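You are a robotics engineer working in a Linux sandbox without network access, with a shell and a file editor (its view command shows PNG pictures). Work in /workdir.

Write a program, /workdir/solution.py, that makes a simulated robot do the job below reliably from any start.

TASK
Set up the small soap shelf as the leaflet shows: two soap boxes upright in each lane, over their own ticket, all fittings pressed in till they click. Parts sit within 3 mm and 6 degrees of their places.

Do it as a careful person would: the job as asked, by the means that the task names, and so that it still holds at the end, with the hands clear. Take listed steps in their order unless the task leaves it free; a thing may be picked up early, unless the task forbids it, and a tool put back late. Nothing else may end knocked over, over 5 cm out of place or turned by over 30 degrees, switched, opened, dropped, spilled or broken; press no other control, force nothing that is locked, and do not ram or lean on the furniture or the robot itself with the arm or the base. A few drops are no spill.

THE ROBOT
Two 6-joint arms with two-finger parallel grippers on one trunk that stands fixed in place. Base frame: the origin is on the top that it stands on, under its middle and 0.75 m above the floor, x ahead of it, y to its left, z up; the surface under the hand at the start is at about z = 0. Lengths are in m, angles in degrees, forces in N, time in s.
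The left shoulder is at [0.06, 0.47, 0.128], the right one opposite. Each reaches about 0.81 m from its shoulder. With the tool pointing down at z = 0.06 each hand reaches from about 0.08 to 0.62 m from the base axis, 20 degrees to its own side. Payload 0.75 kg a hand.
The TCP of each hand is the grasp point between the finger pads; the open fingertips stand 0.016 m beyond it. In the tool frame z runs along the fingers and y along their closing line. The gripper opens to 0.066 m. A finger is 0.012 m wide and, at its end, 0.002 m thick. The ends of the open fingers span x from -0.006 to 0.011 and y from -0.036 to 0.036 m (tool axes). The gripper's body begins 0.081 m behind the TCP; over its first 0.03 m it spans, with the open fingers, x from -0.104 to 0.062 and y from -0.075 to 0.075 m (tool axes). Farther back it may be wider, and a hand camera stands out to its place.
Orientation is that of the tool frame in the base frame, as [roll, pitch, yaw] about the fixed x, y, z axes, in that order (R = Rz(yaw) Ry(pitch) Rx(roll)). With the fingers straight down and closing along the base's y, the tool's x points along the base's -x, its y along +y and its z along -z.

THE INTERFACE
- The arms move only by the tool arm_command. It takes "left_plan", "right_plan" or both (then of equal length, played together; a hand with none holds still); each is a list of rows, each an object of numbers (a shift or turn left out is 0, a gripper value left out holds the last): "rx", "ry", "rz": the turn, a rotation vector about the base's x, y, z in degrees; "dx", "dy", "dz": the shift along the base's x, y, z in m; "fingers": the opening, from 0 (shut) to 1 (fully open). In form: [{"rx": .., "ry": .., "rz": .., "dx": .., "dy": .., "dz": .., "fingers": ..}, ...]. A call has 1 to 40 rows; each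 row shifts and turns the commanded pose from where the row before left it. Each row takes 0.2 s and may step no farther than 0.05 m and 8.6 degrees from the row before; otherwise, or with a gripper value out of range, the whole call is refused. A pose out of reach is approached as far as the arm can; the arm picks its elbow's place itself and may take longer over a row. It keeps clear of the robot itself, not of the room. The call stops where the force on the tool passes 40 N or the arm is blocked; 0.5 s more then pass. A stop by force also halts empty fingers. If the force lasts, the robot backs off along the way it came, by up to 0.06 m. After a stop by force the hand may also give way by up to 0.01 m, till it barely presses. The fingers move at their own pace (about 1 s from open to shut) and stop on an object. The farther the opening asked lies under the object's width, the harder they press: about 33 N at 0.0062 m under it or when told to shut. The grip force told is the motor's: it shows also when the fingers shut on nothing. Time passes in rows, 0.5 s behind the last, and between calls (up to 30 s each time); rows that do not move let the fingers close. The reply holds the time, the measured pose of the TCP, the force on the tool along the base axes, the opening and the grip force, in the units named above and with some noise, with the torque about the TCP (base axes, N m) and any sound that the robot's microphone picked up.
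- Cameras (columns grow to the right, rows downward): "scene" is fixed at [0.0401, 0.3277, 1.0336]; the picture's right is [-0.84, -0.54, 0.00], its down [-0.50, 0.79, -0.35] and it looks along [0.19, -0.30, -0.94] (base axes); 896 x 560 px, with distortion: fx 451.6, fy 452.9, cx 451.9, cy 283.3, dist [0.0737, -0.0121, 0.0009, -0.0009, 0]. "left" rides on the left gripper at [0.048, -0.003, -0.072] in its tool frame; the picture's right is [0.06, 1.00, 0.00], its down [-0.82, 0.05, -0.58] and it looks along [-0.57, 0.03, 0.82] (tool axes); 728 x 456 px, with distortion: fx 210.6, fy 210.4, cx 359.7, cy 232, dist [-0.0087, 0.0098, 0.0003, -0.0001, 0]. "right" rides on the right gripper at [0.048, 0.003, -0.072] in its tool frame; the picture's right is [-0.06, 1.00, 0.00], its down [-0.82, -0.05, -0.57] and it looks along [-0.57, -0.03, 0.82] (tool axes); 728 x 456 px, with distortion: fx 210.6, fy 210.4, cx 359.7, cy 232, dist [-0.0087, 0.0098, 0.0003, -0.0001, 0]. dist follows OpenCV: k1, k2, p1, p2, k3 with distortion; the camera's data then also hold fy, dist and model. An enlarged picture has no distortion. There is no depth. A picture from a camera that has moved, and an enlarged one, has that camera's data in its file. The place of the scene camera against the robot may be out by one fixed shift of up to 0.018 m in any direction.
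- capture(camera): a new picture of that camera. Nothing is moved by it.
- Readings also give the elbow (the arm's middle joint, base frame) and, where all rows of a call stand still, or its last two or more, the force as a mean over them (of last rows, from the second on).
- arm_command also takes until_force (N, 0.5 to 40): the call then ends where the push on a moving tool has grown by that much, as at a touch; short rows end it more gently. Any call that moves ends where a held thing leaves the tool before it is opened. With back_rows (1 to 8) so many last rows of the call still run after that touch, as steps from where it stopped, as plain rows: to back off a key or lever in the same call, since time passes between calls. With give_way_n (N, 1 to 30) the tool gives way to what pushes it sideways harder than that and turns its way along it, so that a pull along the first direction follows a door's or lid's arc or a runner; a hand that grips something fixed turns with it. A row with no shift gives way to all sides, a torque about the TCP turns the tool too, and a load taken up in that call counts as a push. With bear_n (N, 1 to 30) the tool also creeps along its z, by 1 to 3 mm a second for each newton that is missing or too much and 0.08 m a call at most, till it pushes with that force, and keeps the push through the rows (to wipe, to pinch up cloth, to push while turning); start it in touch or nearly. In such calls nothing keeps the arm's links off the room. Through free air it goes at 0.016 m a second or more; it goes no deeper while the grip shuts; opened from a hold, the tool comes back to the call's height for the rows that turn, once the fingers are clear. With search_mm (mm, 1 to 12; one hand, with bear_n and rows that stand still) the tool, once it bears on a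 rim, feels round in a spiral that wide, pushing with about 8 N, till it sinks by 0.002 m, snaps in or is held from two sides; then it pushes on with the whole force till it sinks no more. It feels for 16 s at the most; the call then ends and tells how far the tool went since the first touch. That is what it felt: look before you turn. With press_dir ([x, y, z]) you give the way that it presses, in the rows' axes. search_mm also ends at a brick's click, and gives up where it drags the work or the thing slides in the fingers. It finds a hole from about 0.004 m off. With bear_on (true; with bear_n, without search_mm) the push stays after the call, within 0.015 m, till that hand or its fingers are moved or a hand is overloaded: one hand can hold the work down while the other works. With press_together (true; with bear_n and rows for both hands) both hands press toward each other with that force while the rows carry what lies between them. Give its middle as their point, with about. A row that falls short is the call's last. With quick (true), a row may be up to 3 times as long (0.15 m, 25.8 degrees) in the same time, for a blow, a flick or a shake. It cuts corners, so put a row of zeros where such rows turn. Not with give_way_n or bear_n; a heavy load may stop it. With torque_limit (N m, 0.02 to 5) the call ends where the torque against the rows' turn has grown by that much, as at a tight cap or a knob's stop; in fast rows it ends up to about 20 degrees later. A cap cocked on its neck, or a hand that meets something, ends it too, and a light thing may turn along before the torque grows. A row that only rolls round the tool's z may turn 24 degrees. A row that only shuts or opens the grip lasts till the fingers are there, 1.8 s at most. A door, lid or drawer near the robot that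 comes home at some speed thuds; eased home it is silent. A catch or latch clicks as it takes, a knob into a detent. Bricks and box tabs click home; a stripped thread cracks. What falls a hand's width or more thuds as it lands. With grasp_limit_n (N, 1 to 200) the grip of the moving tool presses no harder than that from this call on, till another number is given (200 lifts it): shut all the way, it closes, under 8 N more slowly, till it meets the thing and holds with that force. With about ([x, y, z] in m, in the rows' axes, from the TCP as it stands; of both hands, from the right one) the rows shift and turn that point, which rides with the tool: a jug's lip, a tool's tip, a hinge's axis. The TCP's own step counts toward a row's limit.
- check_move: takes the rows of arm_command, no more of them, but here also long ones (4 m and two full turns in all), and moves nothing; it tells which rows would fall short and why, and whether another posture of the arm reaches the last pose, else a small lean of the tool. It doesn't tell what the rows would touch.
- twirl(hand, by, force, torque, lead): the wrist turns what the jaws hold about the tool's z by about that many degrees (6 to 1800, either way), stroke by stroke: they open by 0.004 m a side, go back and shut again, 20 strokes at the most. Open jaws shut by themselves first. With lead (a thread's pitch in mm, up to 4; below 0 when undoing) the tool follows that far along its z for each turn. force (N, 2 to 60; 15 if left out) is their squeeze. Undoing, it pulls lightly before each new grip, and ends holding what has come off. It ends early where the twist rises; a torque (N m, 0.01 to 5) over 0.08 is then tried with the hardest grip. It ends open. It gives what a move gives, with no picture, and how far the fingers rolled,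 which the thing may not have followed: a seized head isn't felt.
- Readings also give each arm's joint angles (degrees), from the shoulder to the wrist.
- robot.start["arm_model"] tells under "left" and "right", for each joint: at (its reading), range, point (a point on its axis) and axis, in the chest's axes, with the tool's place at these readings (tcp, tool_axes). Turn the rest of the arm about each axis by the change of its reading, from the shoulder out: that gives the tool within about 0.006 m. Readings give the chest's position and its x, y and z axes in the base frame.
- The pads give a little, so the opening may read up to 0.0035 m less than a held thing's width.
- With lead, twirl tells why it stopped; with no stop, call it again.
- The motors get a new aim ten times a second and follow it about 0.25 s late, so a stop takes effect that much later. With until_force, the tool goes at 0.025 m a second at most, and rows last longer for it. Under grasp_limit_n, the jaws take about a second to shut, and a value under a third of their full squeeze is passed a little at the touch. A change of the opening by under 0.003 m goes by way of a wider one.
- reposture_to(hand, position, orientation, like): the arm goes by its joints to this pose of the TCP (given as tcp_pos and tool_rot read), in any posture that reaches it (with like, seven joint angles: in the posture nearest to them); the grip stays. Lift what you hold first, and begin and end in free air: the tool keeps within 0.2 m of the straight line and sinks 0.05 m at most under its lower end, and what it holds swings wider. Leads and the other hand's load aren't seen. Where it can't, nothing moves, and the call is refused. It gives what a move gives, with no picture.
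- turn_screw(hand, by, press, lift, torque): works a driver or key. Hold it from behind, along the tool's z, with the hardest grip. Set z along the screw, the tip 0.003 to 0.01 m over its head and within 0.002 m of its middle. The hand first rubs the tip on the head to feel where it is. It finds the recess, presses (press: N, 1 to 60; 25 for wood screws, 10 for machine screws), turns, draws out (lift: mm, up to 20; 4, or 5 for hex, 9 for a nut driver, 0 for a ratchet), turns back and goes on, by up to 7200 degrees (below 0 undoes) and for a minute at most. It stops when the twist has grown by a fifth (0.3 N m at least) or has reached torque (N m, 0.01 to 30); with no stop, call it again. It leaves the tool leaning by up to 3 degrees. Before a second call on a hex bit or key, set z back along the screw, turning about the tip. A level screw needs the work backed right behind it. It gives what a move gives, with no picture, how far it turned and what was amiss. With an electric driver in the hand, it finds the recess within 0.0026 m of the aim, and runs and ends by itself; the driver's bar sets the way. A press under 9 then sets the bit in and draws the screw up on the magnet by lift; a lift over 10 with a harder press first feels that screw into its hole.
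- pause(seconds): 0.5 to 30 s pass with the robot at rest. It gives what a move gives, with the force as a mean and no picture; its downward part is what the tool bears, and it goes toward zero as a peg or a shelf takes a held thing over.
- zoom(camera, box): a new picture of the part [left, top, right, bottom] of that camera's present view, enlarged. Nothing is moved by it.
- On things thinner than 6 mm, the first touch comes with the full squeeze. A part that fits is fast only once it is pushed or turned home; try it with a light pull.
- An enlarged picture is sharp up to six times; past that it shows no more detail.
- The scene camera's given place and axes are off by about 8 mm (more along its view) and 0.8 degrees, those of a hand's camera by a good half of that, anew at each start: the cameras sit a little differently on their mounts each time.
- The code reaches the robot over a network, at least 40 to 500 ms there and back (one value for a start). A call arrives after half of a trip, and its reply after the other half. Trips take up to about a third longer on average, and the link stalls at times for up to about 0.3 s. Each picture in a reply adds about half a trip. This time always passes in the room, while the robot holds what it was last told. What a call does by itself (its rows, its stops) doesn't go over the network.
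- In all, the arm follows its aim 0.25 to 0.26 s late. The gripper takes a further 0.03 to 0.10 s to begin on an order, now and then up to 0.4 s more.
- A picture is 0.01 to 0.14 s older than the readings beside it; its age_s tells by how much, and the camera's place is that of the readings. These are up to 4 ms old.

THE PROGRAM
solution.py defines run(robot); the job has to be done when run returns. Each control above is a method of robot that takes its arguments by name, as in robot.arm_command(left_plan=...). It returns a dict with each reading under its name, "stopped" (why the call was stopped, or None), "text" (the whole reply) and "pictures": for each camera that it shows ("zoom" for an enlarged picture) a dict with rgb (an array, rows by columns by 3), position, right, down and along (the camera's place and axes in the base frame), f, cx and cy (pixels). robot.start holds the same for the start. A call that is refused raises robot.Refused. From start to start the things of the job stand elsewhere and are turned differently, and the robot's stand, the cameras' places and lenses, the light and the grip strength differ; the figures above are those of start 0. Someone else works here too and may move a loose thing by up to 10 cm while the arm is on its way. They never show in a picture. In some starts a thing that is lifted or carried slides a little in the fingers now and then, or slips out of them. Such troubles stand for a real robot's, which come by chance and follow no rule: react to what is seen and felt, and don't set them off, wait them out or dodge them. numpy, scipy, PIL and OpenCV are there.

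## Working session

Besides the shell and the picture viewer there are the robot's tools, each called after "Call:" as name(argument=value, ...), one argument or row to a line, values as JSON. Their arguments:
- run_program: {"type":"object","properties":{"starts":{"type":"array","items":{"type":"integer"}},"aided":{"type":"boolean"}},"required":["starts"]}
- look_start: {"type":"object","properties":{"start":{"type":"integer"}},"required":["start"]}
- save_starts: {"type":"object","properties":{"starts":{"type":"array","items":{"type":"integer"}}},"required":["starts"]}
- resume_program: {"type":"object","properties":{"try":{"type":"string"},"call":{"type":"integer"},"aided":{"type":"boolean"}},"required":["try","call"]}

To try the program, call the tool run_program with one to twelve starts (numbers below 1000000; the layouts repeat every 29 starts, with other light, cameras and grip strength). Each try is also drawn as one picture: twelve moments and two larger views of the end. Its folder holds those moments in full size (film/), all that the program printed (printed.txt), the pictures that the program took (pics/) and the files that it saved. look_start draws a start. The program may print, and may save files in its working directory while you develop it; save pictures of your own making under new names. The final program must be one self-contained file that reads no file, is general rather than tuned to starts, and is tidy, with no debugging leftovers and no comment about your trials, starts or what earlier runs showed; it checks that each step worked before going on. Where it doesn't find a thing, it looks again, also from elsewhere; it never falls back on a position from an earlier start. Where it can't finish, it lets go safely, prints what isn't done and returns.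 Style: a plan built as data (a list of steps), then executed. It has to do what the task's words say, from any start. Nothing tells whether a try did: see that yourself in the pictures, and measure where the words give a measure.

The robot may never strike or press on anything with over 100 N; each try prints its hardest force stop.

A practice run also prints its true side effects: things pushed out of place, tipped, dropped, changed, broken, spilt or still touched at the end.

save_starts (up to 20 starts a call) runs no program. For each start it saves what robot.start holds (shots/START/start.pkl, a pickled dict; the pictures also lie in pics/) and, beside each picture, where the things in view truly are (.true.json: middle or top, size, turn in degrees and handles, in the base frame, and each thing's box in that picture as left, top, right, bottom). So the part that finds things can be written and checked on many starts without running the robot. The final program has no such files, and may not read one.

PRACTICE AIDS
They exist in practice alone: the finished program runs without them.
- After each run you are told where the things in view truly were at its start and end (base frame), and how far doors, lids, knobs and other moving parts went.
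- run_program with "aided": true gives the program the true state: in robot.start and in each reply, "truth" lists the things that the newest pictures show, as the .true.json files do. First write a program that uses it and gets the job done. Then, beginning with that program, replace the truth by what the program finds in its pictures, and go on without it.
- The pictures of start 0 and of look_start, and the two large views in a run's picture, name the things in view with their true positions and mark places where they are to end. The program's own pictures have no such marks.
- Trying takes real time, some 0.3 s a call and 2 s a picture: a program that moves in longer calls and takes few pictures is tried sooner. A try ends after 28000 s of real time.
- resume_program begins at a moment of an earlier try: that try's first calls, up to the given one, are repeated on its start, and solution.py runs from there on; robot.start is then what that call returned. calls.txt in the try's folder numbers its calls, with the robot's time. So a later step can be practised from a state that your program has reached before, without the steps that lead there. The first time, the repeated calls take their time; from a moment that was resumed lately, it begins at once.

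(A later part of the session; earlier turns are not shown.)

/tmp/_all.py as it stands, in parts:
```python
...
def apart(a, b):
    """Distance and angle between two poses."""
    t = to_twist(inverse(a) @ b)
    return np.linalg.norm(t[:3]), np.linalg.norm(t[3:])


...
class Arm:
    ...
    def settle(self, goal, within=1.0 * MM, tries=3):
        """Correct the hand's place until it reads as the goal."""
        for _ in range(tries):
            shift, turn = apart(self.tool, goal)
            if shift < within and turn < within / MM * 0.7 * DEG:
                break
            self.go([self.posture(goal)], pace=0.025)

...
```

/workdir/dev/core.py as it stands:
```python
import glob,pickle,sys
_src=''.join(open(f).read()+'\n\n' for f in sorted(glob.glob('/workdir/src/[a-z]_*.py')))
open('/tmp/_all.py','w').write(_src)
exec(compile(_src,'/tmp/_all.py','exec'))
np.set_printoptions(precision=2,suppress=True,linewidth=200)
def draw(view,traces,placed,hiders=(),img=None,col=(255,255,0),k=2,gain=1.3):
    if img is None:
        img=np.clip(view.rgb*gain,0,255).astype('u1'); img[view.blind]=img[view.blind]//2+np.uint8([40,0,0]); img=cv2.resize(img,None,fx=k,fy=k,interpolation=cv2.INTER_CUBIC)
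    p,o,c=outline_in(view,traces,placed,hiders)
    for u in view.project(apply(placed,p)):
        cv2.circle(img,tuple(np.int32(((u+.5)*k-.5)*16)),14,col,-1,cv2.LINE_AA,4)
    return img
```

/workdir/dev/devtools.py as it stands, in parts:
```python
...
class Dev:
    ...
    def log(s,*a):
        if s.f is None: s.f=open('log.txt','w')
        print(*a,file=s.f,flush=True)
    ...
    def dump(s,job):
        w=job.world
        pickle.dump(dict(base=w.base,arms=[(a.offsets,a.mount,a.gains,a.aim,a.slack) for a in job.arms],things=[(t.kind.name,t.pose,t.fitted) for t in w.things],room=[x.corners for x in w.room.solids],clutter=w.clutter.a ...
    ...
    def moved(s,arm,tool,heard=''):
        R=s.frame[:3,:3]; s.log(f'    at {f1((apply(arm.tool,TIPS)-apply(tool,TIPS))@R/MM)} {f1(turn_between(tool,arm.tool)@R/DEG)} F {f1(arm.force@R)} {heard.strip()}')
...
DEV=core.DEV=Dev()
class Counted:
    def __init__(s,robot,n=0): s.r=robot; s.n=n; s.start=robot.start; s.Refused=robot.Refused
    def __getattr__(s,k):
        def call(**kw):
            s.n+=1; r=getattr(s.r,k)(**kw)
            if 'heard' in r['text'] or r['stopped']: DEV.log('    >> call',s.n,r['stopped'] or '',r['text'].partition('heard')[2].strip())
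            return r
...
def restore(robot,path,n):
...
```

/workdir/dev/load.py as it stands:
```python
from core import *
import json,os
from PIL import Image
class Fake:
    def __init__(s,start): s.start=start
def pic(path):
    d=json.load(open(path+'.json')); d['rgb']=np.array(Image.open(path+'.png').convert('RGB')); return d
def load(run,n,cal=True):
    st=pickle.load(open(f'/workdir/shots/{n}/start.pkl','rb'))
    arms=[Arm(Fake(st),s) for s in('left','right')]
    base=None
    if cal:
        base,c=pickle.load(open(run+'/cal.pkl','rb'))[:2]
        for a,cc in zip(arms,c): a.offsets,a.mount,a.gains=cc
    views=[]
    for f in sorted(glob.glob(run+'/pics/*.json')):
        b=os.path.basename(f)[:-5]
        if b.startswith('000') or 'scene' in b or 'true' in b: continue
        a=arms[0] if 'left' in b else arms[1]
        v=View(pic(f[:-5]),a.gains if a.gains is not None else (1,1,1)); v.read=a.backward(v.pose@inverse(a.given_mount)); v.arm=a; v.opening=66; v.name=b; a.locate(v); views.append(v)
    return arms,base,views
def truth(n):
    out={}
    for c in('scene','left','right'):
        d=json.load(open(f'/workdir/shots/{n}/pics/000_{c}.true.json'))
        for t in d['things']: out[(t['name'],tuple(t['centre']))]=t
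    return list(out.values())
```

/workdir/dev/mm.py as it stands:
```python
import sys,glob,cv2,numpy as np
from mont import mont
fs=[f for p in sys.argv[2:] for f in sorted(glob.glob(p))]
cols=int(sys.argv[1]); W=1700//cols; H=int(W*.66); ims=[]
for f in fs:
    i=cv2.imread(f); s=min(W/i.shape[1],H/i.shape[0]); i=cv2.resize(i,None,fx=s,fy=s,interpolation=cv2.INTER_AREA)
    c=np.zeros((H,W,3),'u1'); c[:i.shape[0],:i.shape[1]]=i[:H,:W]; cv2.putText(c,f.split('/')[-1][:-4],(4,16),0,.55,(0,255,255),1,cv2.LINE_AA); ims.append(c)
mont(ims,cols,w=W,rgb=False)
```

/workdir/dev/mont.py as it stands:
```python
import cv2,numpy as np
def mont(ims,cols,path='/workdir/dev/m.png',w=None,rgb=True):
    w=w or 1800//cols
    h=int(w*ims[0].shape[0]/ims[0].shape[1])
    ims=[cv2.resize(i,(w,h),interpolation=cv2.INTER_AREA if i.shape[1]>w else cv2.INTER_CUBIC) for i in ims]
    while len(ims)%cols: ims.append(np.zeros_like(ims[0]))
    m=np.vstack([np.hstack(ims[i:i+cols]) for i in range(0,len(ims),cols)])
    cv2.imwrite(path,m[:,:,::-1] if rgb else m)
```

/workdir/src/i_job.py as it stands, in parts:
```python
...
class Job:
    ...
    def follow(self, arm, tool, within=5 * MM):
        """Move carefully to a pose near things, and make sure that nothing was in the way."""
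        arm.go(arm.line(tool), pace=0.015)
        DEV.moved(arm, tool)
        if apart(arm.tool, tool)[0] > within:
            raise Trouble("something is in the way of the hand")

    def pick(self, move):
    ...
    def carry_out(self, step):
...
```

```bash
cd /workdir/runs; d=$(ls -d * | tail -1); echo $d; cut -c1-200 $d/log.txt | head -150
```

```text
012_start3
things [('lavender ticket', '[426.6 262.2 15.5]', np.True_), ('lavender box', '[407.1 -162.2 26.0]', np.True_), ('lavender box', '[596.2 -251.9 26.0]', np.True_), ('olive box', '[405.3 -353.4 26.0]', 
#1 call 81 t=115 the divider at -126, 14 mm on the base left final from [214.8 203.6 23.0] tips (0, 0, 18) slant 0/0
  seen 0.99 226 [-0.8 1.2 0.1 0.3 -0.1 -0.5]
    at [-1.7 -1.0 -3.3] [-0.3 0.8 -0.3] F [1.1 -0.5 1.6] 
    at [0.2 -1.0 -0.2] [-0.2 -0.0 0.2] F [0.8 0.4 2.3] 
    at [0.3 -0.7 -0.1] [-0.2 0.0 -0.7] F [1.6 0.6 2.8] 
  gripped 2.0 of 3 F 27.8
  held 0.77 90 [0.0 0.6 1.2 0.2 -0.6 -0.4] open 2.0
  base 0.81 279 [0.4 -0.6 -0.5 -0.2 0.1 0.0]
    at [0.9 -0.2 -1.2] [-0.1 -0.2 0.0] F [0.3 0.5 2.7] 
    at [0.5 1.4 0.6] [0.1 -0.2 -0.0] F [1.2 1.5 2.3] 
    at [0.9 0.4 5.7] [0.0 -0.3 0.1] F [0.8 -0.7 7.9] 
    at [-0.1 -0.9 1.5] [-0.2 -0.1 0.3] F [1.8 1.9 11.0] 
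    >> call 101  : snap
    at [0.4 -0.6 0.3] [-0.1 -0.1 0.3] F [4.8 3.7 16.3] snap
  check 1.00 229 [0.4 -0.5 -0.3 -0.3 0.1 0.2]
#2 call 106 t=204 the divider at -42, 14 mm on the base left final from [240.3 474.4 23.0] tips (0, 0, 18) slant 0/0
  seen 1.00 227 [-1.6 -2.8 -0.4 0.3 -0.2 -1.0]
    at [0.6 -0.8 0.5] [-0.1 0.2 -0.3] F [-0.2 -0.1 2.0] 
    at [0.3 -0.4 -0.3] [0.0 -0.1 0.6] F [-0.2 0.8 2.0] 
    at [-0.5 -0.6 -0.8] [0.1 -0.1 -0.3] F [0.2 0.3 2.8] 
  gripped 2.0 of 3 F 28.3
  held 0.72 84 [-0.1 0.1 1.3 -0.2 -0.3 -0.0] open 2.0
  base 0.76 269 [0.2 -0.3 -0.5 -0.1 0.1 0.0]
    at [0.9 -0.2 -0.7] [-0.0 0.3 -0.4] F [0.6 1.0 2.0] 
    at [-0.8 0.2 -1.0] [0.3 -0.1 -0.1] F [1.0 1.5 1.9] 
    at [0.1 0.2 5.3] [0.1 -0.4 0.5] F [-1.3 -2.1 8.2] 
    at [0.5 -1.1 3.0] [-0.2 -0.5 0.4] F [-1.8 -4.3 11.4] 
    at [0.5 -1.5 2.7] [-0.3 -0.5 0.4] F [-1.1 -1.6 15.4] 
    >> call 122  : snap
    at [0.5 -0.9 0.1] [-0.2 -0.4 0.4] F [5.4 2.8 15.8] snap
  check 0.99 227 [0.5 -0.1 -0.5 0.1 0.2 0.3]
#3 call 127 t=231 the divider at 42, 14 mm on the base left final from [252.7 349.0 23.0] tips (0, 0, 18) slant 0/0
  seen 1.00 206 [-1.0 0.2 -0.7 -0.2 -0.3 -0.6]
    at [-1.5 0.4 -3.3] [-0.7 0.4 -0.3] F [0.5 0.1 2.2] 
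    at [0.4 -1.2 0.2] [-0.2 0.1 0.3] F [-0.3 0.6 2.1] 
    at [0.3 -0.0 0.3] [0.4 -0.2 -0.0] F [0.1 -0.0 2.6] 
  gripped 2.0 of 3 F 27.7
  held 0.79 92 [0.1 -0.3 1.7 -0.2 0.5 0.0] open 2.0
  base 0.71 172 [0.1 -0.3 0.2 -0.0 -0.0 0.1]
    at [-0.4 -0.4 2.8] [0.1 -0.2 -0.5] F [-9.0 -5.5 -1.1] 
    at [1.0 0.6 0.1] [0.2 -0.1 -0.2] F [1.7 0.9 1.8] 
    >> call 141  : snap
    at [0.8 -0.5 0.4] [-0.1 -0.0 -0.3] F [1.3 3.2 7.3] snap
  check 1.00 236 [0.4 -0.1 -0.6 -0.1 0.1 -0.1]
#4 call 146 t=258 the divider at 126, 14 mm on the base left final from [404.8 545.0 23.0] tips (0, -15, 18) slant 30/30
  seen 0.99 227 [0.5 -1.1 0.1 -0.0 0.3 -0.3]
    at [-0.6 0.3 1.3] [-0.1 -0.1 -0.1] F [0.6 0.7 2.8] 
    at [0.3 0.6 -0.9] [0.1 0.1 0.3] F [0.2 1.2 1.6] 
    at [0.8 0.3 -0.9] [0.0 0.0 -0.1] F [1.0 1.8 2.5] 
  gripped 2.0 of 3 F 28.3
  held 0.93 106 [-0.2 -0.5 1.3 -2.1 0.1 -0.2] open 2.0
  base 0.88 111 [-0.2 -0.6 -1.2 -0.2 -0.0 0.1]
    at [-1.4 0.7 -0.5] [-0.2 0.1 0.0] F [-9.1 -2.3 -1.0] 
    at [0.4 1.1 0.5] [0.3 -0.4 -0.0] F [3.6 0.9 2.0] 
    at [0.6 0.3 5.5] [-0.0 -0.4 0.1] F [0.3 -1.5 4.7] 
    at [0.6 0.6 4.3] [-0.4 -0.6 0.3] F [-3.5 -1.0 9.9] 
    >> call 162  : snap
    at [1.2 0.4 3.8] [-0.7 -0.9 0.2] F [7.7 4.4 12.6] snap
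  check 0.99 229 [0.3 -0.6 -0.1 -0.0 0.2 0.2]
#5 call 167 t=288 the front fence at -84, -36 mm on the base left final from [498.8 145.2 13.5] tips (0, 0, 11) slant 0/0
  seen 0.90 113 [0.3 -0.2 -1.3 0.2 -0.2 -0.0]
    at [0.7 0.7 0.2] [0.1 0.0 0.3] F [1.8 2.4 1.8] 
    at [0.3 0.3 0.4] [0.2 -0.1 -0.3] F [1.6 2.0 2.8] 
    at [-0.2 0.0 1.6] [-0.0 -0.1 -0.1] F [2.0 2.1 1.6] 
  gripped 2.0 of 3 F 27.8
  held 0.86 60 [-1.6 0.4 -2.4 0.2 3.5 0.3] open 2.0
  base 0.86 131 [0.2 -0.8 -0.9 -0.2 -0.0 -0.0]
    at [-1.7 1.8 -1.5] [0.3 0.0 -0.3] F [-0.6 -0.4 2.2] 
    at [0.8 1.3 0.1] [0.2 0.1 0.3] F [0.8 1.4 1.9] 
    at [0.9 -0.0 1.6] [0.3 0.0 0.2] F [2.6 0.6 2.7] 
    at [0.8 -0.3 -1.0] [0.3 -0.1 0.2] F [1.7 2.5 10.3] 
    >> call 185  : snap
    at [0.7 0.1 -1.7] [0.2 -0.1 0.2] F [1.5 2.6 14.3] snap
  check 0.77 94 [-0.3 -0.6 0.1 -0.1 -0.0 0.1]
#6 call 190 t=318 the front fence at 0, -36 mm on the base left final from [629.0 513.4 13.5] tips (0, 0, 11) slant 0/0
  seen 0.85 105 [-1.5 -1.1 0.4 -0.2 -0.0 0.3]
    at [0.4 -0.7 -2.4] [-0.2 -0.0 0.3] F [0.8 4.6 2.1] 
    at [0.3 -1.4 -1.3] [-0.4 -0.3 -0.1] F [0.6 -10.1 -1.4] 
    at [-2.1 1.0 4.3] [0.2 0.3 0.2] F [0.3 2.4 2.2] 
  gripped 2.0 of 3 F 28.1
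  held 0.94 66 [-1.2 0.4 -4.5 0.4 1.6 0.4] open 2.0
  base 0.70 107 [0.3 -0.4 -0.3 -0.1 -0.0 -0.0]
    at [-0.8 -0.5 0.3] [-0.0 -0.1 0.2] F [-0.3 0.1 1.6] 
    at [0.7 0.5 0.7] [-0.0 -0.2 0.1] F [1.9 0.8 1.9] 
    at [1.0 0.5 2.0] [-0.1 -0.1 -0.2] F [3.1 1.2 5.0] 
    >> call 204  : snap
    at [1.1 -0.1 -2.3] [0.0 -0.1 -0.3] F [5.1 2.6 10.3] snap
  check 0.77 95 [0.3 -0.3 -0.1 -0.1 0.0 -0.4]
#7 call 209 t=346 the front fence at 84, -36 mm on the base left final from [488.3 538.0 13.5] tips (0, 0, 11) slant 5/5
  seen 0.83 103 [0.1 -0.1 -0.2 0.0 0.0 0.1]
    at [-1.5 1.0 0.6] [0.4 0.0 -0.4] F [0.1 0.4 1.3] 
    at [-0.4 0.7 -0.3] [-0.1 -0.1 0.2] F [-0.4 1.1 1.8] 
    at [1.1 -0.1 0.2] [-0.1 -0.0 0.2] F [-0.5 0.8 3.2] 
  gripped 2.0 of 3 F 28.1
  held 0.84 58 [1.2 -0.3 -3.4 -0.1 -2.3 0.2] open 2.0
  base 0.78 119 [0.6 -0.2 -0.4 -0.1 -0.1 0.0]
    at [-0.7 1.4 -0.1] [0.4 -0.2 0.3] F [0.9 1.2 0.9] 
    at [-0.2 -0.3 2.2] [-0.1 -0.1 -0.0] F [3.2 1.8 2.7] 
    at [0.5 -0.5 2.5] [-0.1 -0.3 -0.2] F [4.4 2.5 3.7] 
    at [0.9 -0.7 -1.1] [-0.2 -0.2 -0.1] F [-4.1 -1.6 2.2] 
    >> call 228  : snap
    at [1.2 -0.2 -2.3] [-0.2 -0.4 -0.3] F [-1.6 -0.3 3.2] snap
  check 0.72 98 [-0.4 -0.2 0.6 -0.2 0.0 -0.1]
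#8 call 233 t=176 the lavender box at -84, -18 mm on the base right final from [407.1 -162.2 26.0] tips (12, 0, 38) slant 30/30
  seen 0.98 139 [-0.3 2.1 -1.7 0.0 -0.1 -0.1]
    at [0.7 -1.4 1.4] [0.2 0.3 0.0] F [-1.3 -0.1 2.3] 
    at [0.0 0.4 -0.1] [-0.1 -0.4 0.1] F [-0.9 -0.1 1.7] 
    at [0.4 0.3 0.2] [-0.0 -0.0 -0.4] F [-1.1 -0.2 2.3] 
  gripped 29.3 of 30 F 28.0
  held 1.00 100 [0.5 0.2 1.0 -0.3 -1.0 0.3] open 29.3
  base 0.87 172 [-0.8 1.5 -0.3 0.3 0.1 -0.0]
    at [1.2 0.2 6.4] [0.7 0.6 0.1] F [7.6 -4.1 -2.9] 
TROUBLE something is in the way of the hand
```

```bash
cd /workdir/dev; python3 mm.py 3 '../runs/012_start3/v01[bc].jpg' '../runs/012_start3/v06[abc].jpg' '../runs/012_start3/v08b.jpg'; python3 - <<'E'
s=open('/workdir/dev/devtools.py').read()
s=s.replace("            s.n+=1; r=getattr(s.r,k)(**kw)\n","""            s.n+=1; t0=time.time(); r=getattr(s.r,k)(**kw)
            pickle.dump((s.n,k,kw,{a:b for a,b in r.items() if a not in('pictures','text')},[(a.aim,a.slack) for a in DEV.job.arms],time.time()-t0),s.rec); s.rec.flush()
""").replace("s.Refused=robot.Refused","s.Refused=robot.Refused; s.rec=open('rec.pkl','wb')")
open('/workdir/dev/devtools.py','w').write(s)
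s=open('/workdir/src/i_job.py').read()
s=s.replace('''        DEV.moved(arm, tool)
        if apart(arm.tool, tool)[0] > within:
''','''        DEV.moved(arm, tool)
        arm.settle(tool, within / 2, 2)
        if apart(arm.tool, tool)[0] > within:
''')
open('/workdir/src/i_job.py','w').write(s)
E
cat > ../solution.py <<'E'
import sys; sys.path.insert(0,'/workdir/dev')
from devtools import *
def run(robot):
    job=restore(robot,'/workdir/runs/012_start3/state233.pkl',233)
    try:
        for step in PLAN:
            if step not in job.done: job.carry_out(step)
    except Trouble as e:
        print('TROUBLE',e); DEV.log('TROUBLE',e)
    print(len(job.done),'done',time.process_time())
E
```

```text
(no output)
```

View /workdir/dev/m.png

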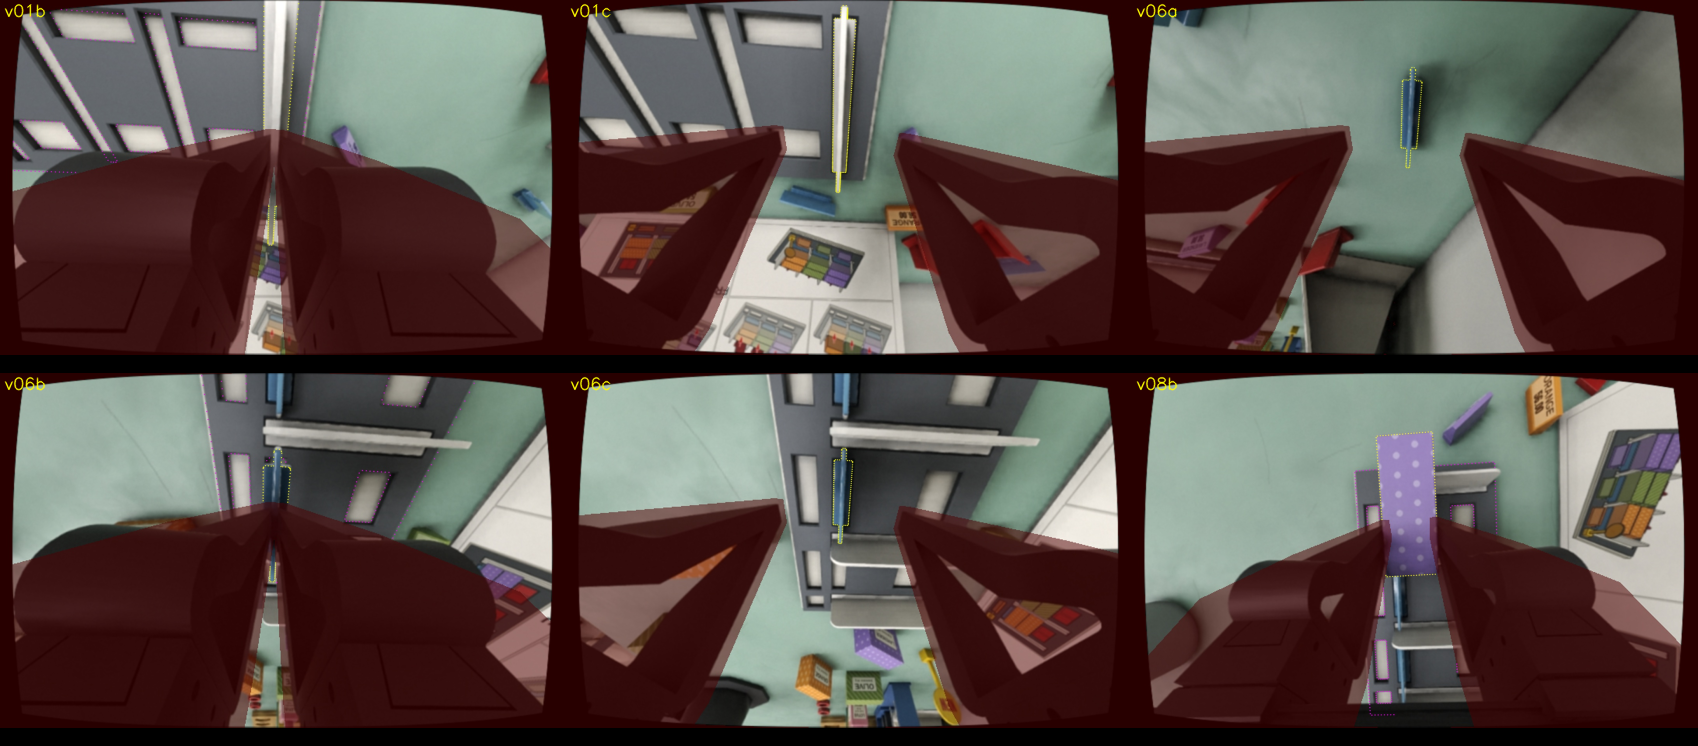

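Call:
resume_program(
  try="012_start3",
  call=233,
)

```text
start 3: the program ran to its end; ended at 445 s after 42 calls; force stops 0; side effects: lane olive is still touched; lane olive does not stay where it was left; picture: runs/013_start3/film.png
truly, at the start (base frame, m): slotted shelf base middle [0.378, 0.05, 0.011], turned -90.0 degrees; lavender soap box middle [0.594, -0.257, 0.026], turned 88.0 degrees; lavender soap box middle [0.405, -0.165, 0.026], turned -42.0 degrees; olive soap box middle [0.404, -0.355, 0.026], turned -1.0 degrees; olive soap box middle [0.101, -0.174, 0.026], turned 101.0 degrees; orange soap box middle [0.303, -0.302, 0.026], turned -59.0 degrees; orange soap box middle [0.222, -0.002, 0.026], turned -173.0 degrees; lane divider middle [0.216, 0.204, 0.023], turned 46.0 degrees; lane divider middle [0.258, 0.347, 0.023], turned -31.0 degrees; lane divider middle [0.25, 0.471, 0.023], turned -114.0 degrees; lane divider middle [0.413, 0.541, 0.023], turned -1.0 degrees; front fence middle [0.5, 0.141, 0.014], turned 71.0 degrees; back stop middle [0.595, 0.309, 0.028], turned -131.0 degrees; lavender price ticket middle [0.43, 0.258, 0.016], turned -141.0 degrees; front fence middle [0.637, 0.506, 0.014], turned 107.0 degrees; back stop middle [0.555, 0.402, 0.028], turned -117.0 degrees
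truly, at the end (base frame, m): slotted shelf base middle [0.378, 0.05, 0.011], turned -90.0 degrees; lavender soap box middle [0.594, -0.257, 0.026], turned 88.0 degrees; lavender soap box middle [0.36, 0.134, 0.047], turned 90.0 degrees; olive soap box middle [0.361, 0.05, 0.053], turned 90.0 degrees; olive soap box middle [0.101, -0.174, 0.026], turned 101.0 degrees; orange soap box middle [0.303, -0.302, 0.026], turned -59.0 degrees; orange soap box middle [0.222, -0.002, 0.026], turned -173.0 degrees; lane divider middle [0.392, 0.176, 0.037], turned 90.0 degrees; lane divider middle [0.392, 0.008, 0.037], turned 90.0 degrees; lane divider middle [0.392, 0.092, 0.037], turned -90.0 degrees; lane divider middle [0.392, -0.076, 0.037], turned -90.0 degrees; front fence middle [0.342, 0.134, 0.028], turned 90.0 degrees; back stop middle [0.595, 0.309, 0.028], turned -131.0 degrees; lavender price ticket middle [0.43, 0.258, 0.016], turned -141.0 degrees; front fence middle [0.342, 0.05, 0.028], turned 90.0 degrees; back stop middle [0.555, 0.402, 0.028], turned -117.0 degrees
TROUBLE the olive box does not come down
8 done 2.67611261
```

```bash
cd /workdir/runs; d=$(ls -d * | tail -1); echo $d; cut -c1-200 $d/log.txt | grep -v '^    at' | head -150
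```

```text
013_start3
#1 call 233 t=381 the lavender box at -84, -18 mm on the base right final from [407.1 -162.2 26.0] tips (12, 0, 38) slant 30/30
  seen 0.97 138 [-0.2 2.0 -2.2 0.0 -0.1 -0.1]
  gripped 29.3 of 30 F 27.8
  held 0.95 96 [-0.0 0.1 1.6 -0.1 -0.5 1.0] open 29.3
  base 0.88 169 [-0.8 1.4 -0.3 0.2 0.1 0.0]
  check 0.96 137 [-0.2 0.9 0.9 0.0 0.1 0.1]
#2 call 258 t=421 the olive box at 0, -18 mm on the base right final from [405.3 -353.4 26.0] tips (0, 0, 38) slant 15/15
  seen 0.97 206 [0.8 0.4 -3.0 -0.3 0.1 -0.5]
  gripped 29.3 of 30 F 28.0
  held 0.89 147 [0.4 0.4 1.6 -0.1 -0.0 -0.2] open 29.3
  base 0.91 163 [-1.8 0.3 -0.0 0.0 0.3 -0.0]
TROUBLE the olive box does not come down
```

```bash
cd /workdir; wc -l src/*.py dev/*.py; cat src/a_geometry.py src/b_parts.py
```

```text
   235 src/a_geometry.py
   171 src/b_parts.py
   263 src/c_vision.py
   214 src/d_arm.py
    72 src/e_base.py
   124 src/f_find.py
    92 src/g_world.py
   263 src/h_plan.py
   231 src/i_job.py
    36 dev/armfit.py
    10 dev/armgrav.py
    51 dev/basefit.py
    21 dev/basefit2.py
    12 dev/core.py
    52 dev/devtools.py
    73 dev/exp.py
    27 dev/kin.py
    26 dev/kit.py
    40 dev/kit2.py
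    22 dev/lagfit.py
    21 dev/lagfit2.py
    27 dev/load.py
    12 dev/lst.py
     8 dev/mm.py
     8 dev/mont.py
    43 dev/partfit.py
    33 dev/shapefit.py
    51 dev/survey0.py
     5 dev/t1.py
    25 dev/t10.py
    23 dev/t11.py
    27 dev/t12.py
    11 dev/t2.py
    16 dev/t3.py
    49 dev/t4.py
    13 dev/t5.py
     7 dev/t6.py
    18 dev/t7.py
    16 dev/t8.py
    13 dev/t9.py
  2461 total
import functools
import itertools
import math
from dataclasses import dataclass

import cv2
import numpy as np
from scipy.optimize import least_squares
from scipy.spatial import ConvexHull, cKDTree
from scipy.spatial.transform import Rotation

MM = 1e-3
DEG = np.pi / 180


# ---------------------------------------------------------------- poses (4 x 4 matrices)

def pose(position=(0, 0, 0), rotation=None):
    out = np.eye(4)
    out[:3, 3] = position
    if rotation is not None:
        out[:3, :3] = rotation
    return out


def rot_x(a):
    return np.array([[1, 0, 0], [0, np.cos(a), -np.sin(a)], [0, np.sin(a), np.cos(a)]])


def rot_y(a):
    return np.array([[np.cos(a), 0, np.sin(a)], [0, 1, 0], [-np.sin(a), 0, np.cos(a)]])


def rot_z(a):
    return np.array([[np.cos(a), -np.sin(a), 0], [np.sin(a), np.cos(a), 0], [0, 0, 1]])


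def flat(x, y, yaw=0.0, z=0.0):
    return pose((x, y, z), rot_z(yaw))


def inverse(p):
    return pose(-p[:3, :3].T @ p[:3, 3], p[:3, :3].T)


def apply(p, points):
    return np.asarray(points) @ p[:3, :3].T + p[:3, 3]


def from_twist(t):
    """The pose that shifts by t[:3] and turns by the rotation vector t[3:]."""
    return pose(t[:3], cv2.Rodrigues(np.array(t[3:], float))[0])


def to_twist(p):
    return np.concatenate([p[:3, 3], rotation_vector(p[:3, :3])])


def rotation_vector(r):
    axis = np.array([r[2, 1] - r[1, 2], r[0, 2] - r[2, 0], r[1, 0] - r[0, 1]]) / 2
    sine, cosine = math.sqrt(axis @ axis), (r[0, 0] + r[1, 1] + r[2, 2] - 1) / 2
    if cosine < -0.9:
        return Rotation.from_matrix(r).as_rotvec()
    return axis * math.atan2(sine, cosine) / max(sine, 1e-15)


def turn_between(a, b):
    """The rotation vector, in the common frame, that turns pose a into pose b."""
    return rotation_vector(b[:3, :3] @ a[:3, :3].T)


def between(a, b, share):
    return a @ from_twist(to_twist(inverse(a) @ b) * share)


def yaw_of(p):
    return np.arctan2(p[1, 0], p[0, 0])


def wrap(a):
    return (a + np.pi) % (2 * np.pi) - np.pi


def unit(v):
    return v / np.maximum(np.linalg.norm(v, axis=-1, keepdims=True), 1e-12)


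def shifted(p, shift):
    return pose(p[:3, 3] + shift, p[:3, :3])


def raised(p, height):
    return shifted(p, (0, 0, height))


def apart(a, b):
    """Distance and angle between two poses."""
    t = to_twist(inverse(a) @ b)
    return np.linalg.norm(t[:3]), np.linalg.norm(t[3:])


# ---------------------------------------------------------------- solids

class Solid:
    """The convex hull of some corners (mm), with edges rounded by a radius (mm)."""

    def __init__(self, corners, rounding=0.0):
        self.corners = np.array(corners, float) * MM
        self.rounding = rounding * MM
        hull = ConvexHull(self.corners)
        _, first, face = np.unique(np.round(hull.equations * [1, 1, 1, 100], 4) + 0.0, axis=0,
                                   return_index=True, return_inverse=True)
        face = face.ravel()
        self.normals, self.offsets = hull.equations[first, :3], hull.equations[first, 3]
        self.edges = []
        for i, others in enumerate(hull.neighbors):
            for k, j in enumerate(others):
                if j > i and face[i] != face[j]:
                    a, b = self.corners[np.delete(hull.simplices[i], k)]
                    self.edges.append((a, b, self.normals[face[i]], self.normals[face[j]]))

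    def distance(self, points):
        """A lower bound of each point's distance from the solid; negative inside."""
        return (points @ self.normals.T + self.offsets).max(-1)

    def entry(self, origin, rays, grow=0.0):
        """How far along each ray (in lengths of it) the solid begins; inf for a miss."""
        rate = rays @ self.normals.T
        rate = np.where(np.abs(rate) < 1e-12, 1e-12, rate)
        at = -(self.normals @ origin + self.offsets - grow) / rate
        enter = np.where(rate < 0, at, -np.inf).max(1)
        leave = np.where(rate > 0, at, np.inf).min(1)
        return np.where((enter < leave) & (leave > 0), enter, np.inf)


def block(xs, ys, zs, rounding=0.0):
    return Solid(list(itertools.product(xs, ys, zs)), rounding)


def prism(profile, span, axis, rounding=0.0):
    """A profile in the two other axes, drawn along one axis."""
    return Solid([np.insert(np.array(p, float), axis, s) for p in profile for s in span], rounding)


def arc(centre, radius, begin, end, count):
    a = np.linspace(begin, end, count) * DEG
    return [tuple(p) for p in np.c_[np.cos(a), np.sin(a)] * radius + centre]


def both(half):
    return -half, half


class Shape:
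    """A rigid thing made of solids."""

    def __init__(self, solids, spacing=1.5 * MM):
        self.solids = solids
        self.corners = np.vstack([s.corners for s in solids])
        self.middle = (self.corners.min(0) + self.corners.max(0)) / 2
        self.half = self.corners.max(0) - self.middle
        self.radius = np.linalg.norm(self.corners - self.middle, axis=1).max()
        samples = []
        for solid in solids:
            for a, b, na, nb in solid.edges:
                count = int(np.linalg.norm(b - a) / spacing + 0.5)
                for k in range(count):
                    samples.append(np.r_[a + (b - a) * (k + 0.5) / count, unit(b - a), na, nb,
                                         solid.rounding])
        self.samples = np.array(samples)
        self.points = np.vstack([self.corners, self.samples[:, :3]])

    def distance(self, points):
        return np.min([s.distance(points) for s in self.solids], axis=0)

    def nearest(self, points, far):
        """The distance of the nearest of some points, up to far."""
        near = points[(np.abs(points - self.middle) < self.half + far).all(1)]
        return min(self.distance(near).min(), far) if len(near) else far

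    def entry(self, origin, rays, grow=0.0):
        return np.min([s.entry(origin, rays, grow) for s in self.solids], axis=0)

    def rests(self):
        """The poses in which it can lie on the table, the upright one first."""
        low, high = self.corners.min(0), self.corners.max(0)
        cells = np.stack(np.meshgrid(*(np.arange(a + MM / 2, b, MM) for a, b in zip(low, high))), -1)
        cells = cells.reshape(-1, 3)
        centre = cells[self.distance(cells) < 0].mean(0)
        hull, found = Solid(self.corners / MM), []
        for down, offset in sorted(zip(hull.normals, hull.offsets), key=lambda face: face[0][2]):
            height = -offset - down @ centre
            across = unit(np.cross(down, np.eye(3)[np.abs(down).argmin()]))
            axes = np.array([across, np.cross(across, down), -down])
            foot = centre + down * height + np.array(arc((0, 0), 0.2 * height, 0, 315, 8)) @ axes[:2]
            if hull.distance(foot).max() < 0.05 * MM:
                found.append(pose(-axes @ (centre + down * height), axes) if found else np.eye(4))
        return found

    def outline(self, eye, tops=False):
        """Points on the silhouette seen from eye, and the outward direction at each.

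        With tops, the borders of the upward faces count too."""
        s = self.samples
        point, along, na, nb, rounding = s[:, :3], s[:, 3:6], s[:, 6:9], s[:, 9:12], s[:, 12:]
        sight = eye - point
        fa, fb = (na * sight).sum(1) > 0, (nb * sight).sum(1) > 0
        out = unit(np.cross(along, sight))
        rim = fa != fb
        up_a, up_b = na[:, 2] > 0.6, nb[:, 2] > 0.6
        crease = tops & fa & fb & (up_a != up_b)
        away = np.where(rim[:, None], na + nb, np.where(up_a[:, None], nb - na, na - nb))
        out *= np.sign((out * away).sum(1))[:, None]
        towards = np.where(rim[:, None], out, unit(na + nb))
        point = point + rounding * (towards - (na + nb) / (1 + (na * nb).sum(1))[:, None])
        keep = rim | crease
        point, out, crease = point[keep], out[keep], crease[keep]
        lit = (tops & ((fa & up_a) | (fb & up_b)))[keep]
        beside = self.entry(eye, point + out * 0.9 * MM - eye)
        reach = np.linalg.norm(point - eye, axis=1)
        shown = (self.entry(eye, point - eye) > 1 - 2.5 * MM / reach)
        keep = shown & (np.isinf(beside) | crease | (lit & (beside > 1 + 3 * MM / reach)))
        return point[keep], out[keep]


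def gap(first, second, far=0.03):
    """About how far apart two placed shapes are, up to far; negative where they overlap."""
    least = far
    for (shape, placed), (other, where) in ((first, second), (second, first)):
        relative = inverse(where) @ placed
        if np.linalg.norm(apply(relative, shape.middle) - other.middle) > shape.radius + other.radius + far:
            break
        least = min(least, other.nearest(apply(relative, shape.points), far))
    return least
# ---------------------------------------------------------------- the kit (mm)
# Each part has its origin under its middle and its front toward -y; so has the base.

@dataclass(frozen=True)
class Grip:
    axis: int               # of the part, along which the fingers close
    tips: tuple             # where the middle between the fingertips goes
    width: float            # of the part there
    opening: float          # of the fingers on the way in
    cost: float = 0.0


@dataclass(frozen=True, eq=False)
class Kind:
    name: str
    colour: str
    count: int
    shape: Shape
    grips: list
    two_faced: bool         # whether it is the same after half a turn

    def traces(self, eye):
        return [(*self.shape.outline(eye), self.colour)]

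    @property
    def height(self):
        return self.shape.corners[:, 2].max() / MM

    def rests(self):
        """The ways in which it can lie that look different."""
        found = []
        for rest in self.shape.rests:
            up = rest[2, :3]
            twins = [up * (-1, -1, 1)] * self.two_faced + [-up] * (len(self.shape.corners) == 8)
            if not any(np.allclose(twin, other[2, :3], atol=0.01) for twin in twins for other in found):
                found.append(rest)
        return found


@dataclass(eq=False)
class Thing:
    kind: Kind
    pose: np.ndarray
    fitted: bool = False    # whether it is in its place on the shelf

    @property
    def body(self):
        return self.kind.shape, self.pose

    @property
    def middle(self):
        return apply(self.pose, self.kind.shape.middle)

    @property
    def upright(self):
        return self.pose[2, 2] > 0.99


ROUND = 0.6
LANES = {"lavender": -84, "olive": 0, "orange": 84}
DIVIDER = Kind(
    "divider", "white", 4,
    Shape([block(both(7), both(58), (0, 7), ROUND),
           prism([(-58, 6), (58, 6)] + arc((48, 36), 10, 0, 90, 4) + arc((-48, 36), 10, 90, 180, 4),
                 both(1.5), 0, ROUND)]),
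    [Grip(0, (0, y, 18), 3, 22, abs(y) / 30) for y in (0, -15, 15, -30, 30)], True)
FENCE = Kind(
    "front fence", "blue", 3,
    Shape([block(both(26), both(7), (0, 7), ROUND), block(both(34), both(1.5), (7, 27), ROUND)]),
    [Grip(1, (x, 0, 11), 3, 22, abs(x) / 15) for x in (0, -12, 12)], True)
STOP = Kind(
    "back stop", "red", 3,
    Shape([block(both(22), both(14), (0, 7), ROUND), block(both(22), (-14, -11), (6, 56), ROUND),
           prism([(-12, 6), (14, 6), (14, 40), (-12, 53)], both(2), 0, ROUND)]),
    [Grip(0, (0, 6, 29), 4, 20), Grip(0, (0, 9, 37), 4, 20, 0.5), Grip(1, (0, 0, 26), 28, 46, 1.5),
     Grip(1, (-14, -12.5, 40), 3, 22, 1.5), Grip(1, (14, -12.5, 40), 3, 22, 1.5)], False)
FLAG = Kind(
    "flag", "yellow", 1,
    Shape([block(both(10), both(10), (0, 18), ROUND), block(both(3.9), both(3), (17, 64), ROUND),
           prism(arc((0, 83), 22, 0, 340, 18), both(1.5), 1)]),
    [Grip(1, (0, 0, 36), 6, 24)], True)
BOXES = {colour: Kind(
    colour + " box", colour, 2, Shape([block(both(38), both(15), (0, 52))]),
    [Grip(1, (x, 0, 38), 30, 46, abs(x) / 12) for x in (0, -12, 12)], True) for colour in LANES}
TICKETS = {colour: Kind(
    colour + " ticket", colour, 1,
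    Shape([prism([(-8, 0), (8, 0), (8, 31), (3, 31), (-8, 9)], both(27), 0, ROUND)]),
    [Grip(0, (0, 1, 12), 54, 66)], False) for colour in LANES}
KINDS = [*BOXES.values(), DIVIDER, FLAG, STOP, FENCE, *TICKETS.values()]

FLOOR, SEAT, DECK, CHAMFER = 13, 14, 21, 2.5
PLATE = Shape([block(both(152), both(82), (FLOOR, DECK))], spacing=4 * MM)
BASE = Shape([block(both(156), both(86), (0, FLOOR)), *PLATE.solids], spacing=4 * MM)


# ---------------------------------------------------------------- the plan, as the leaflet shows it

@dataclass(frozen=True, eq=False)
class Step:
    kind: Kind
    place: tuple            # of the part in the base's frame
    slot: tuple             # width and length of the slot that it clicks into, if any
    way: list               # poses that lead it there, in the frame of that place
    release: float = None   # how wide the fingers open, if not as wide as they came

    @property
    def seat(self):
        return pose(np.array(self.place) * MM)

    def __str__(self):
        return f"the {self.kind.name} at {self.place[0]}, {self.place[1]} mm on the base"


def way(*stops):
    return [pose(np.array((0, back, up)) * MM) for back, up in stops]


# There is no room for a finger between two boxes: the rear one goes in leaning back on its heel.
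ON_HEEL = pose((0, 15 * MM, 0), rot_x(-12 * DEG)) @ pose((0, -15 * MM, 0))
FROM_ABOVE = way((0, 52), (0, 20), (0, 11), (0, 0))
FROM_BEHIND = way((9, 66), (8, 22), (1, 10.5), (0, 0))
INTO_LANE = way((3, 60), (2, 44), (1.5, 28), (0.5, 10), (0, 0))
LEANING = [ON_HEEL @ stop for stop in way((0, 62), (0, 46), (0, 28), (0, 10), (0, 0))]

PLAN = [
    *(Step(DIVIDER, (u, 14, SEAT), (15, 117), FROM_ABOVE) for u in (-126, -42, 42, 126)),
    *(Step(FENCE, (u, -36, SEAT), (53, 15), FROM_ABOVE) for u in LANES.values()),
    *(Step(BOXES[colour], (u, -18, DECK), None, INTO_LANE, 38) for colour, u in LANES.items()),
    *(Step(BOXES[colour], (u, 13.5, DECK), None, LEANING, 34) for colour, u in LANES.items()),
    *(Step(STOP, (u, 44.4, SEAT), (45, 29), FROM_BEHIND, 14) for u in LANES.values()),
    *(Step(TICKETS[colour], (u, -64.7, SEAT), (55, 16.2), FROM_ABOVE) for colour, u in LANES.items()),
    Step(FLAG, (134, -65, SEAT), (21, 21), FROM_ABOVE, 16),
]
SLOTS = [step.place[:2] + step.slot for step in PLAN if step.slot]


# ---------------------------------------------------------------- how the base looks

def slot_outline(slot, eye):
    """The border of what an eye sees of a slot's light floor."""
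    middle, half, eye = np.array(slot[:2]), np.array(slot[2:]) / 2, eye / MM
    sides = {}
    for axis, sign in itertools.product((0, 1), (-1, 1)):
        edges = [(middle[axis] + sign * (half[axis] + more), z)
                 for more, z in ((0, FLOOR), (0, DECK - CHAMFER), (CHAMFER, DECK))]
        shade = [eye[axis] + (at - eye[axis]) * (eye[2] - FLOOR) / (eye[2] - z) for at, z in edges]
        inner = int(np.argmin(np.array(shade) * sign))
        sides[axis, sign] = (*edges[inner], shade[inner])
    spans = [(sides[axis, -1][2], sides[axis, 1][2]) for axis in (0, 1)]
    if min(high - low for low, high in spans) < 4:
        return np.zeros((0, 3)), np.zeros((0, 3))
    points, outs = [], []
    for (axis, sign), (at, z, _) in sides.items():
        low, high = spans[1 - axis]
        run = np.linspace(low + 2, high - 2, int((high - low) / 3.5) + 1)
        point = np.full((len(run), 3), float(z))
        point[:, axis] = at
        point[:, 1 - axis] = eye[1 - axis] + (run - eye[1 - axis]) * (eye[2] - z) / (eye[2] - FLOOR)
        out = unit(np.cross(np.eye(3)[1 - axis], eye - point))
        points.append(point * MM)
        outs.append(out * np.sign(out[:, axis:axis + 1] * sign))
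    return np.vstack(points), np.vstack(outs)


def base_traces(slots):
    """The outlines of the base's dark plate and of these empty slots."""
    def traces(eye):
        point, out = PLATE.outline(eye)
        return [(point, -out, "bright")] + [(*slot_outline(slot, eye), "bright") for slot in slots]
    return traces
```

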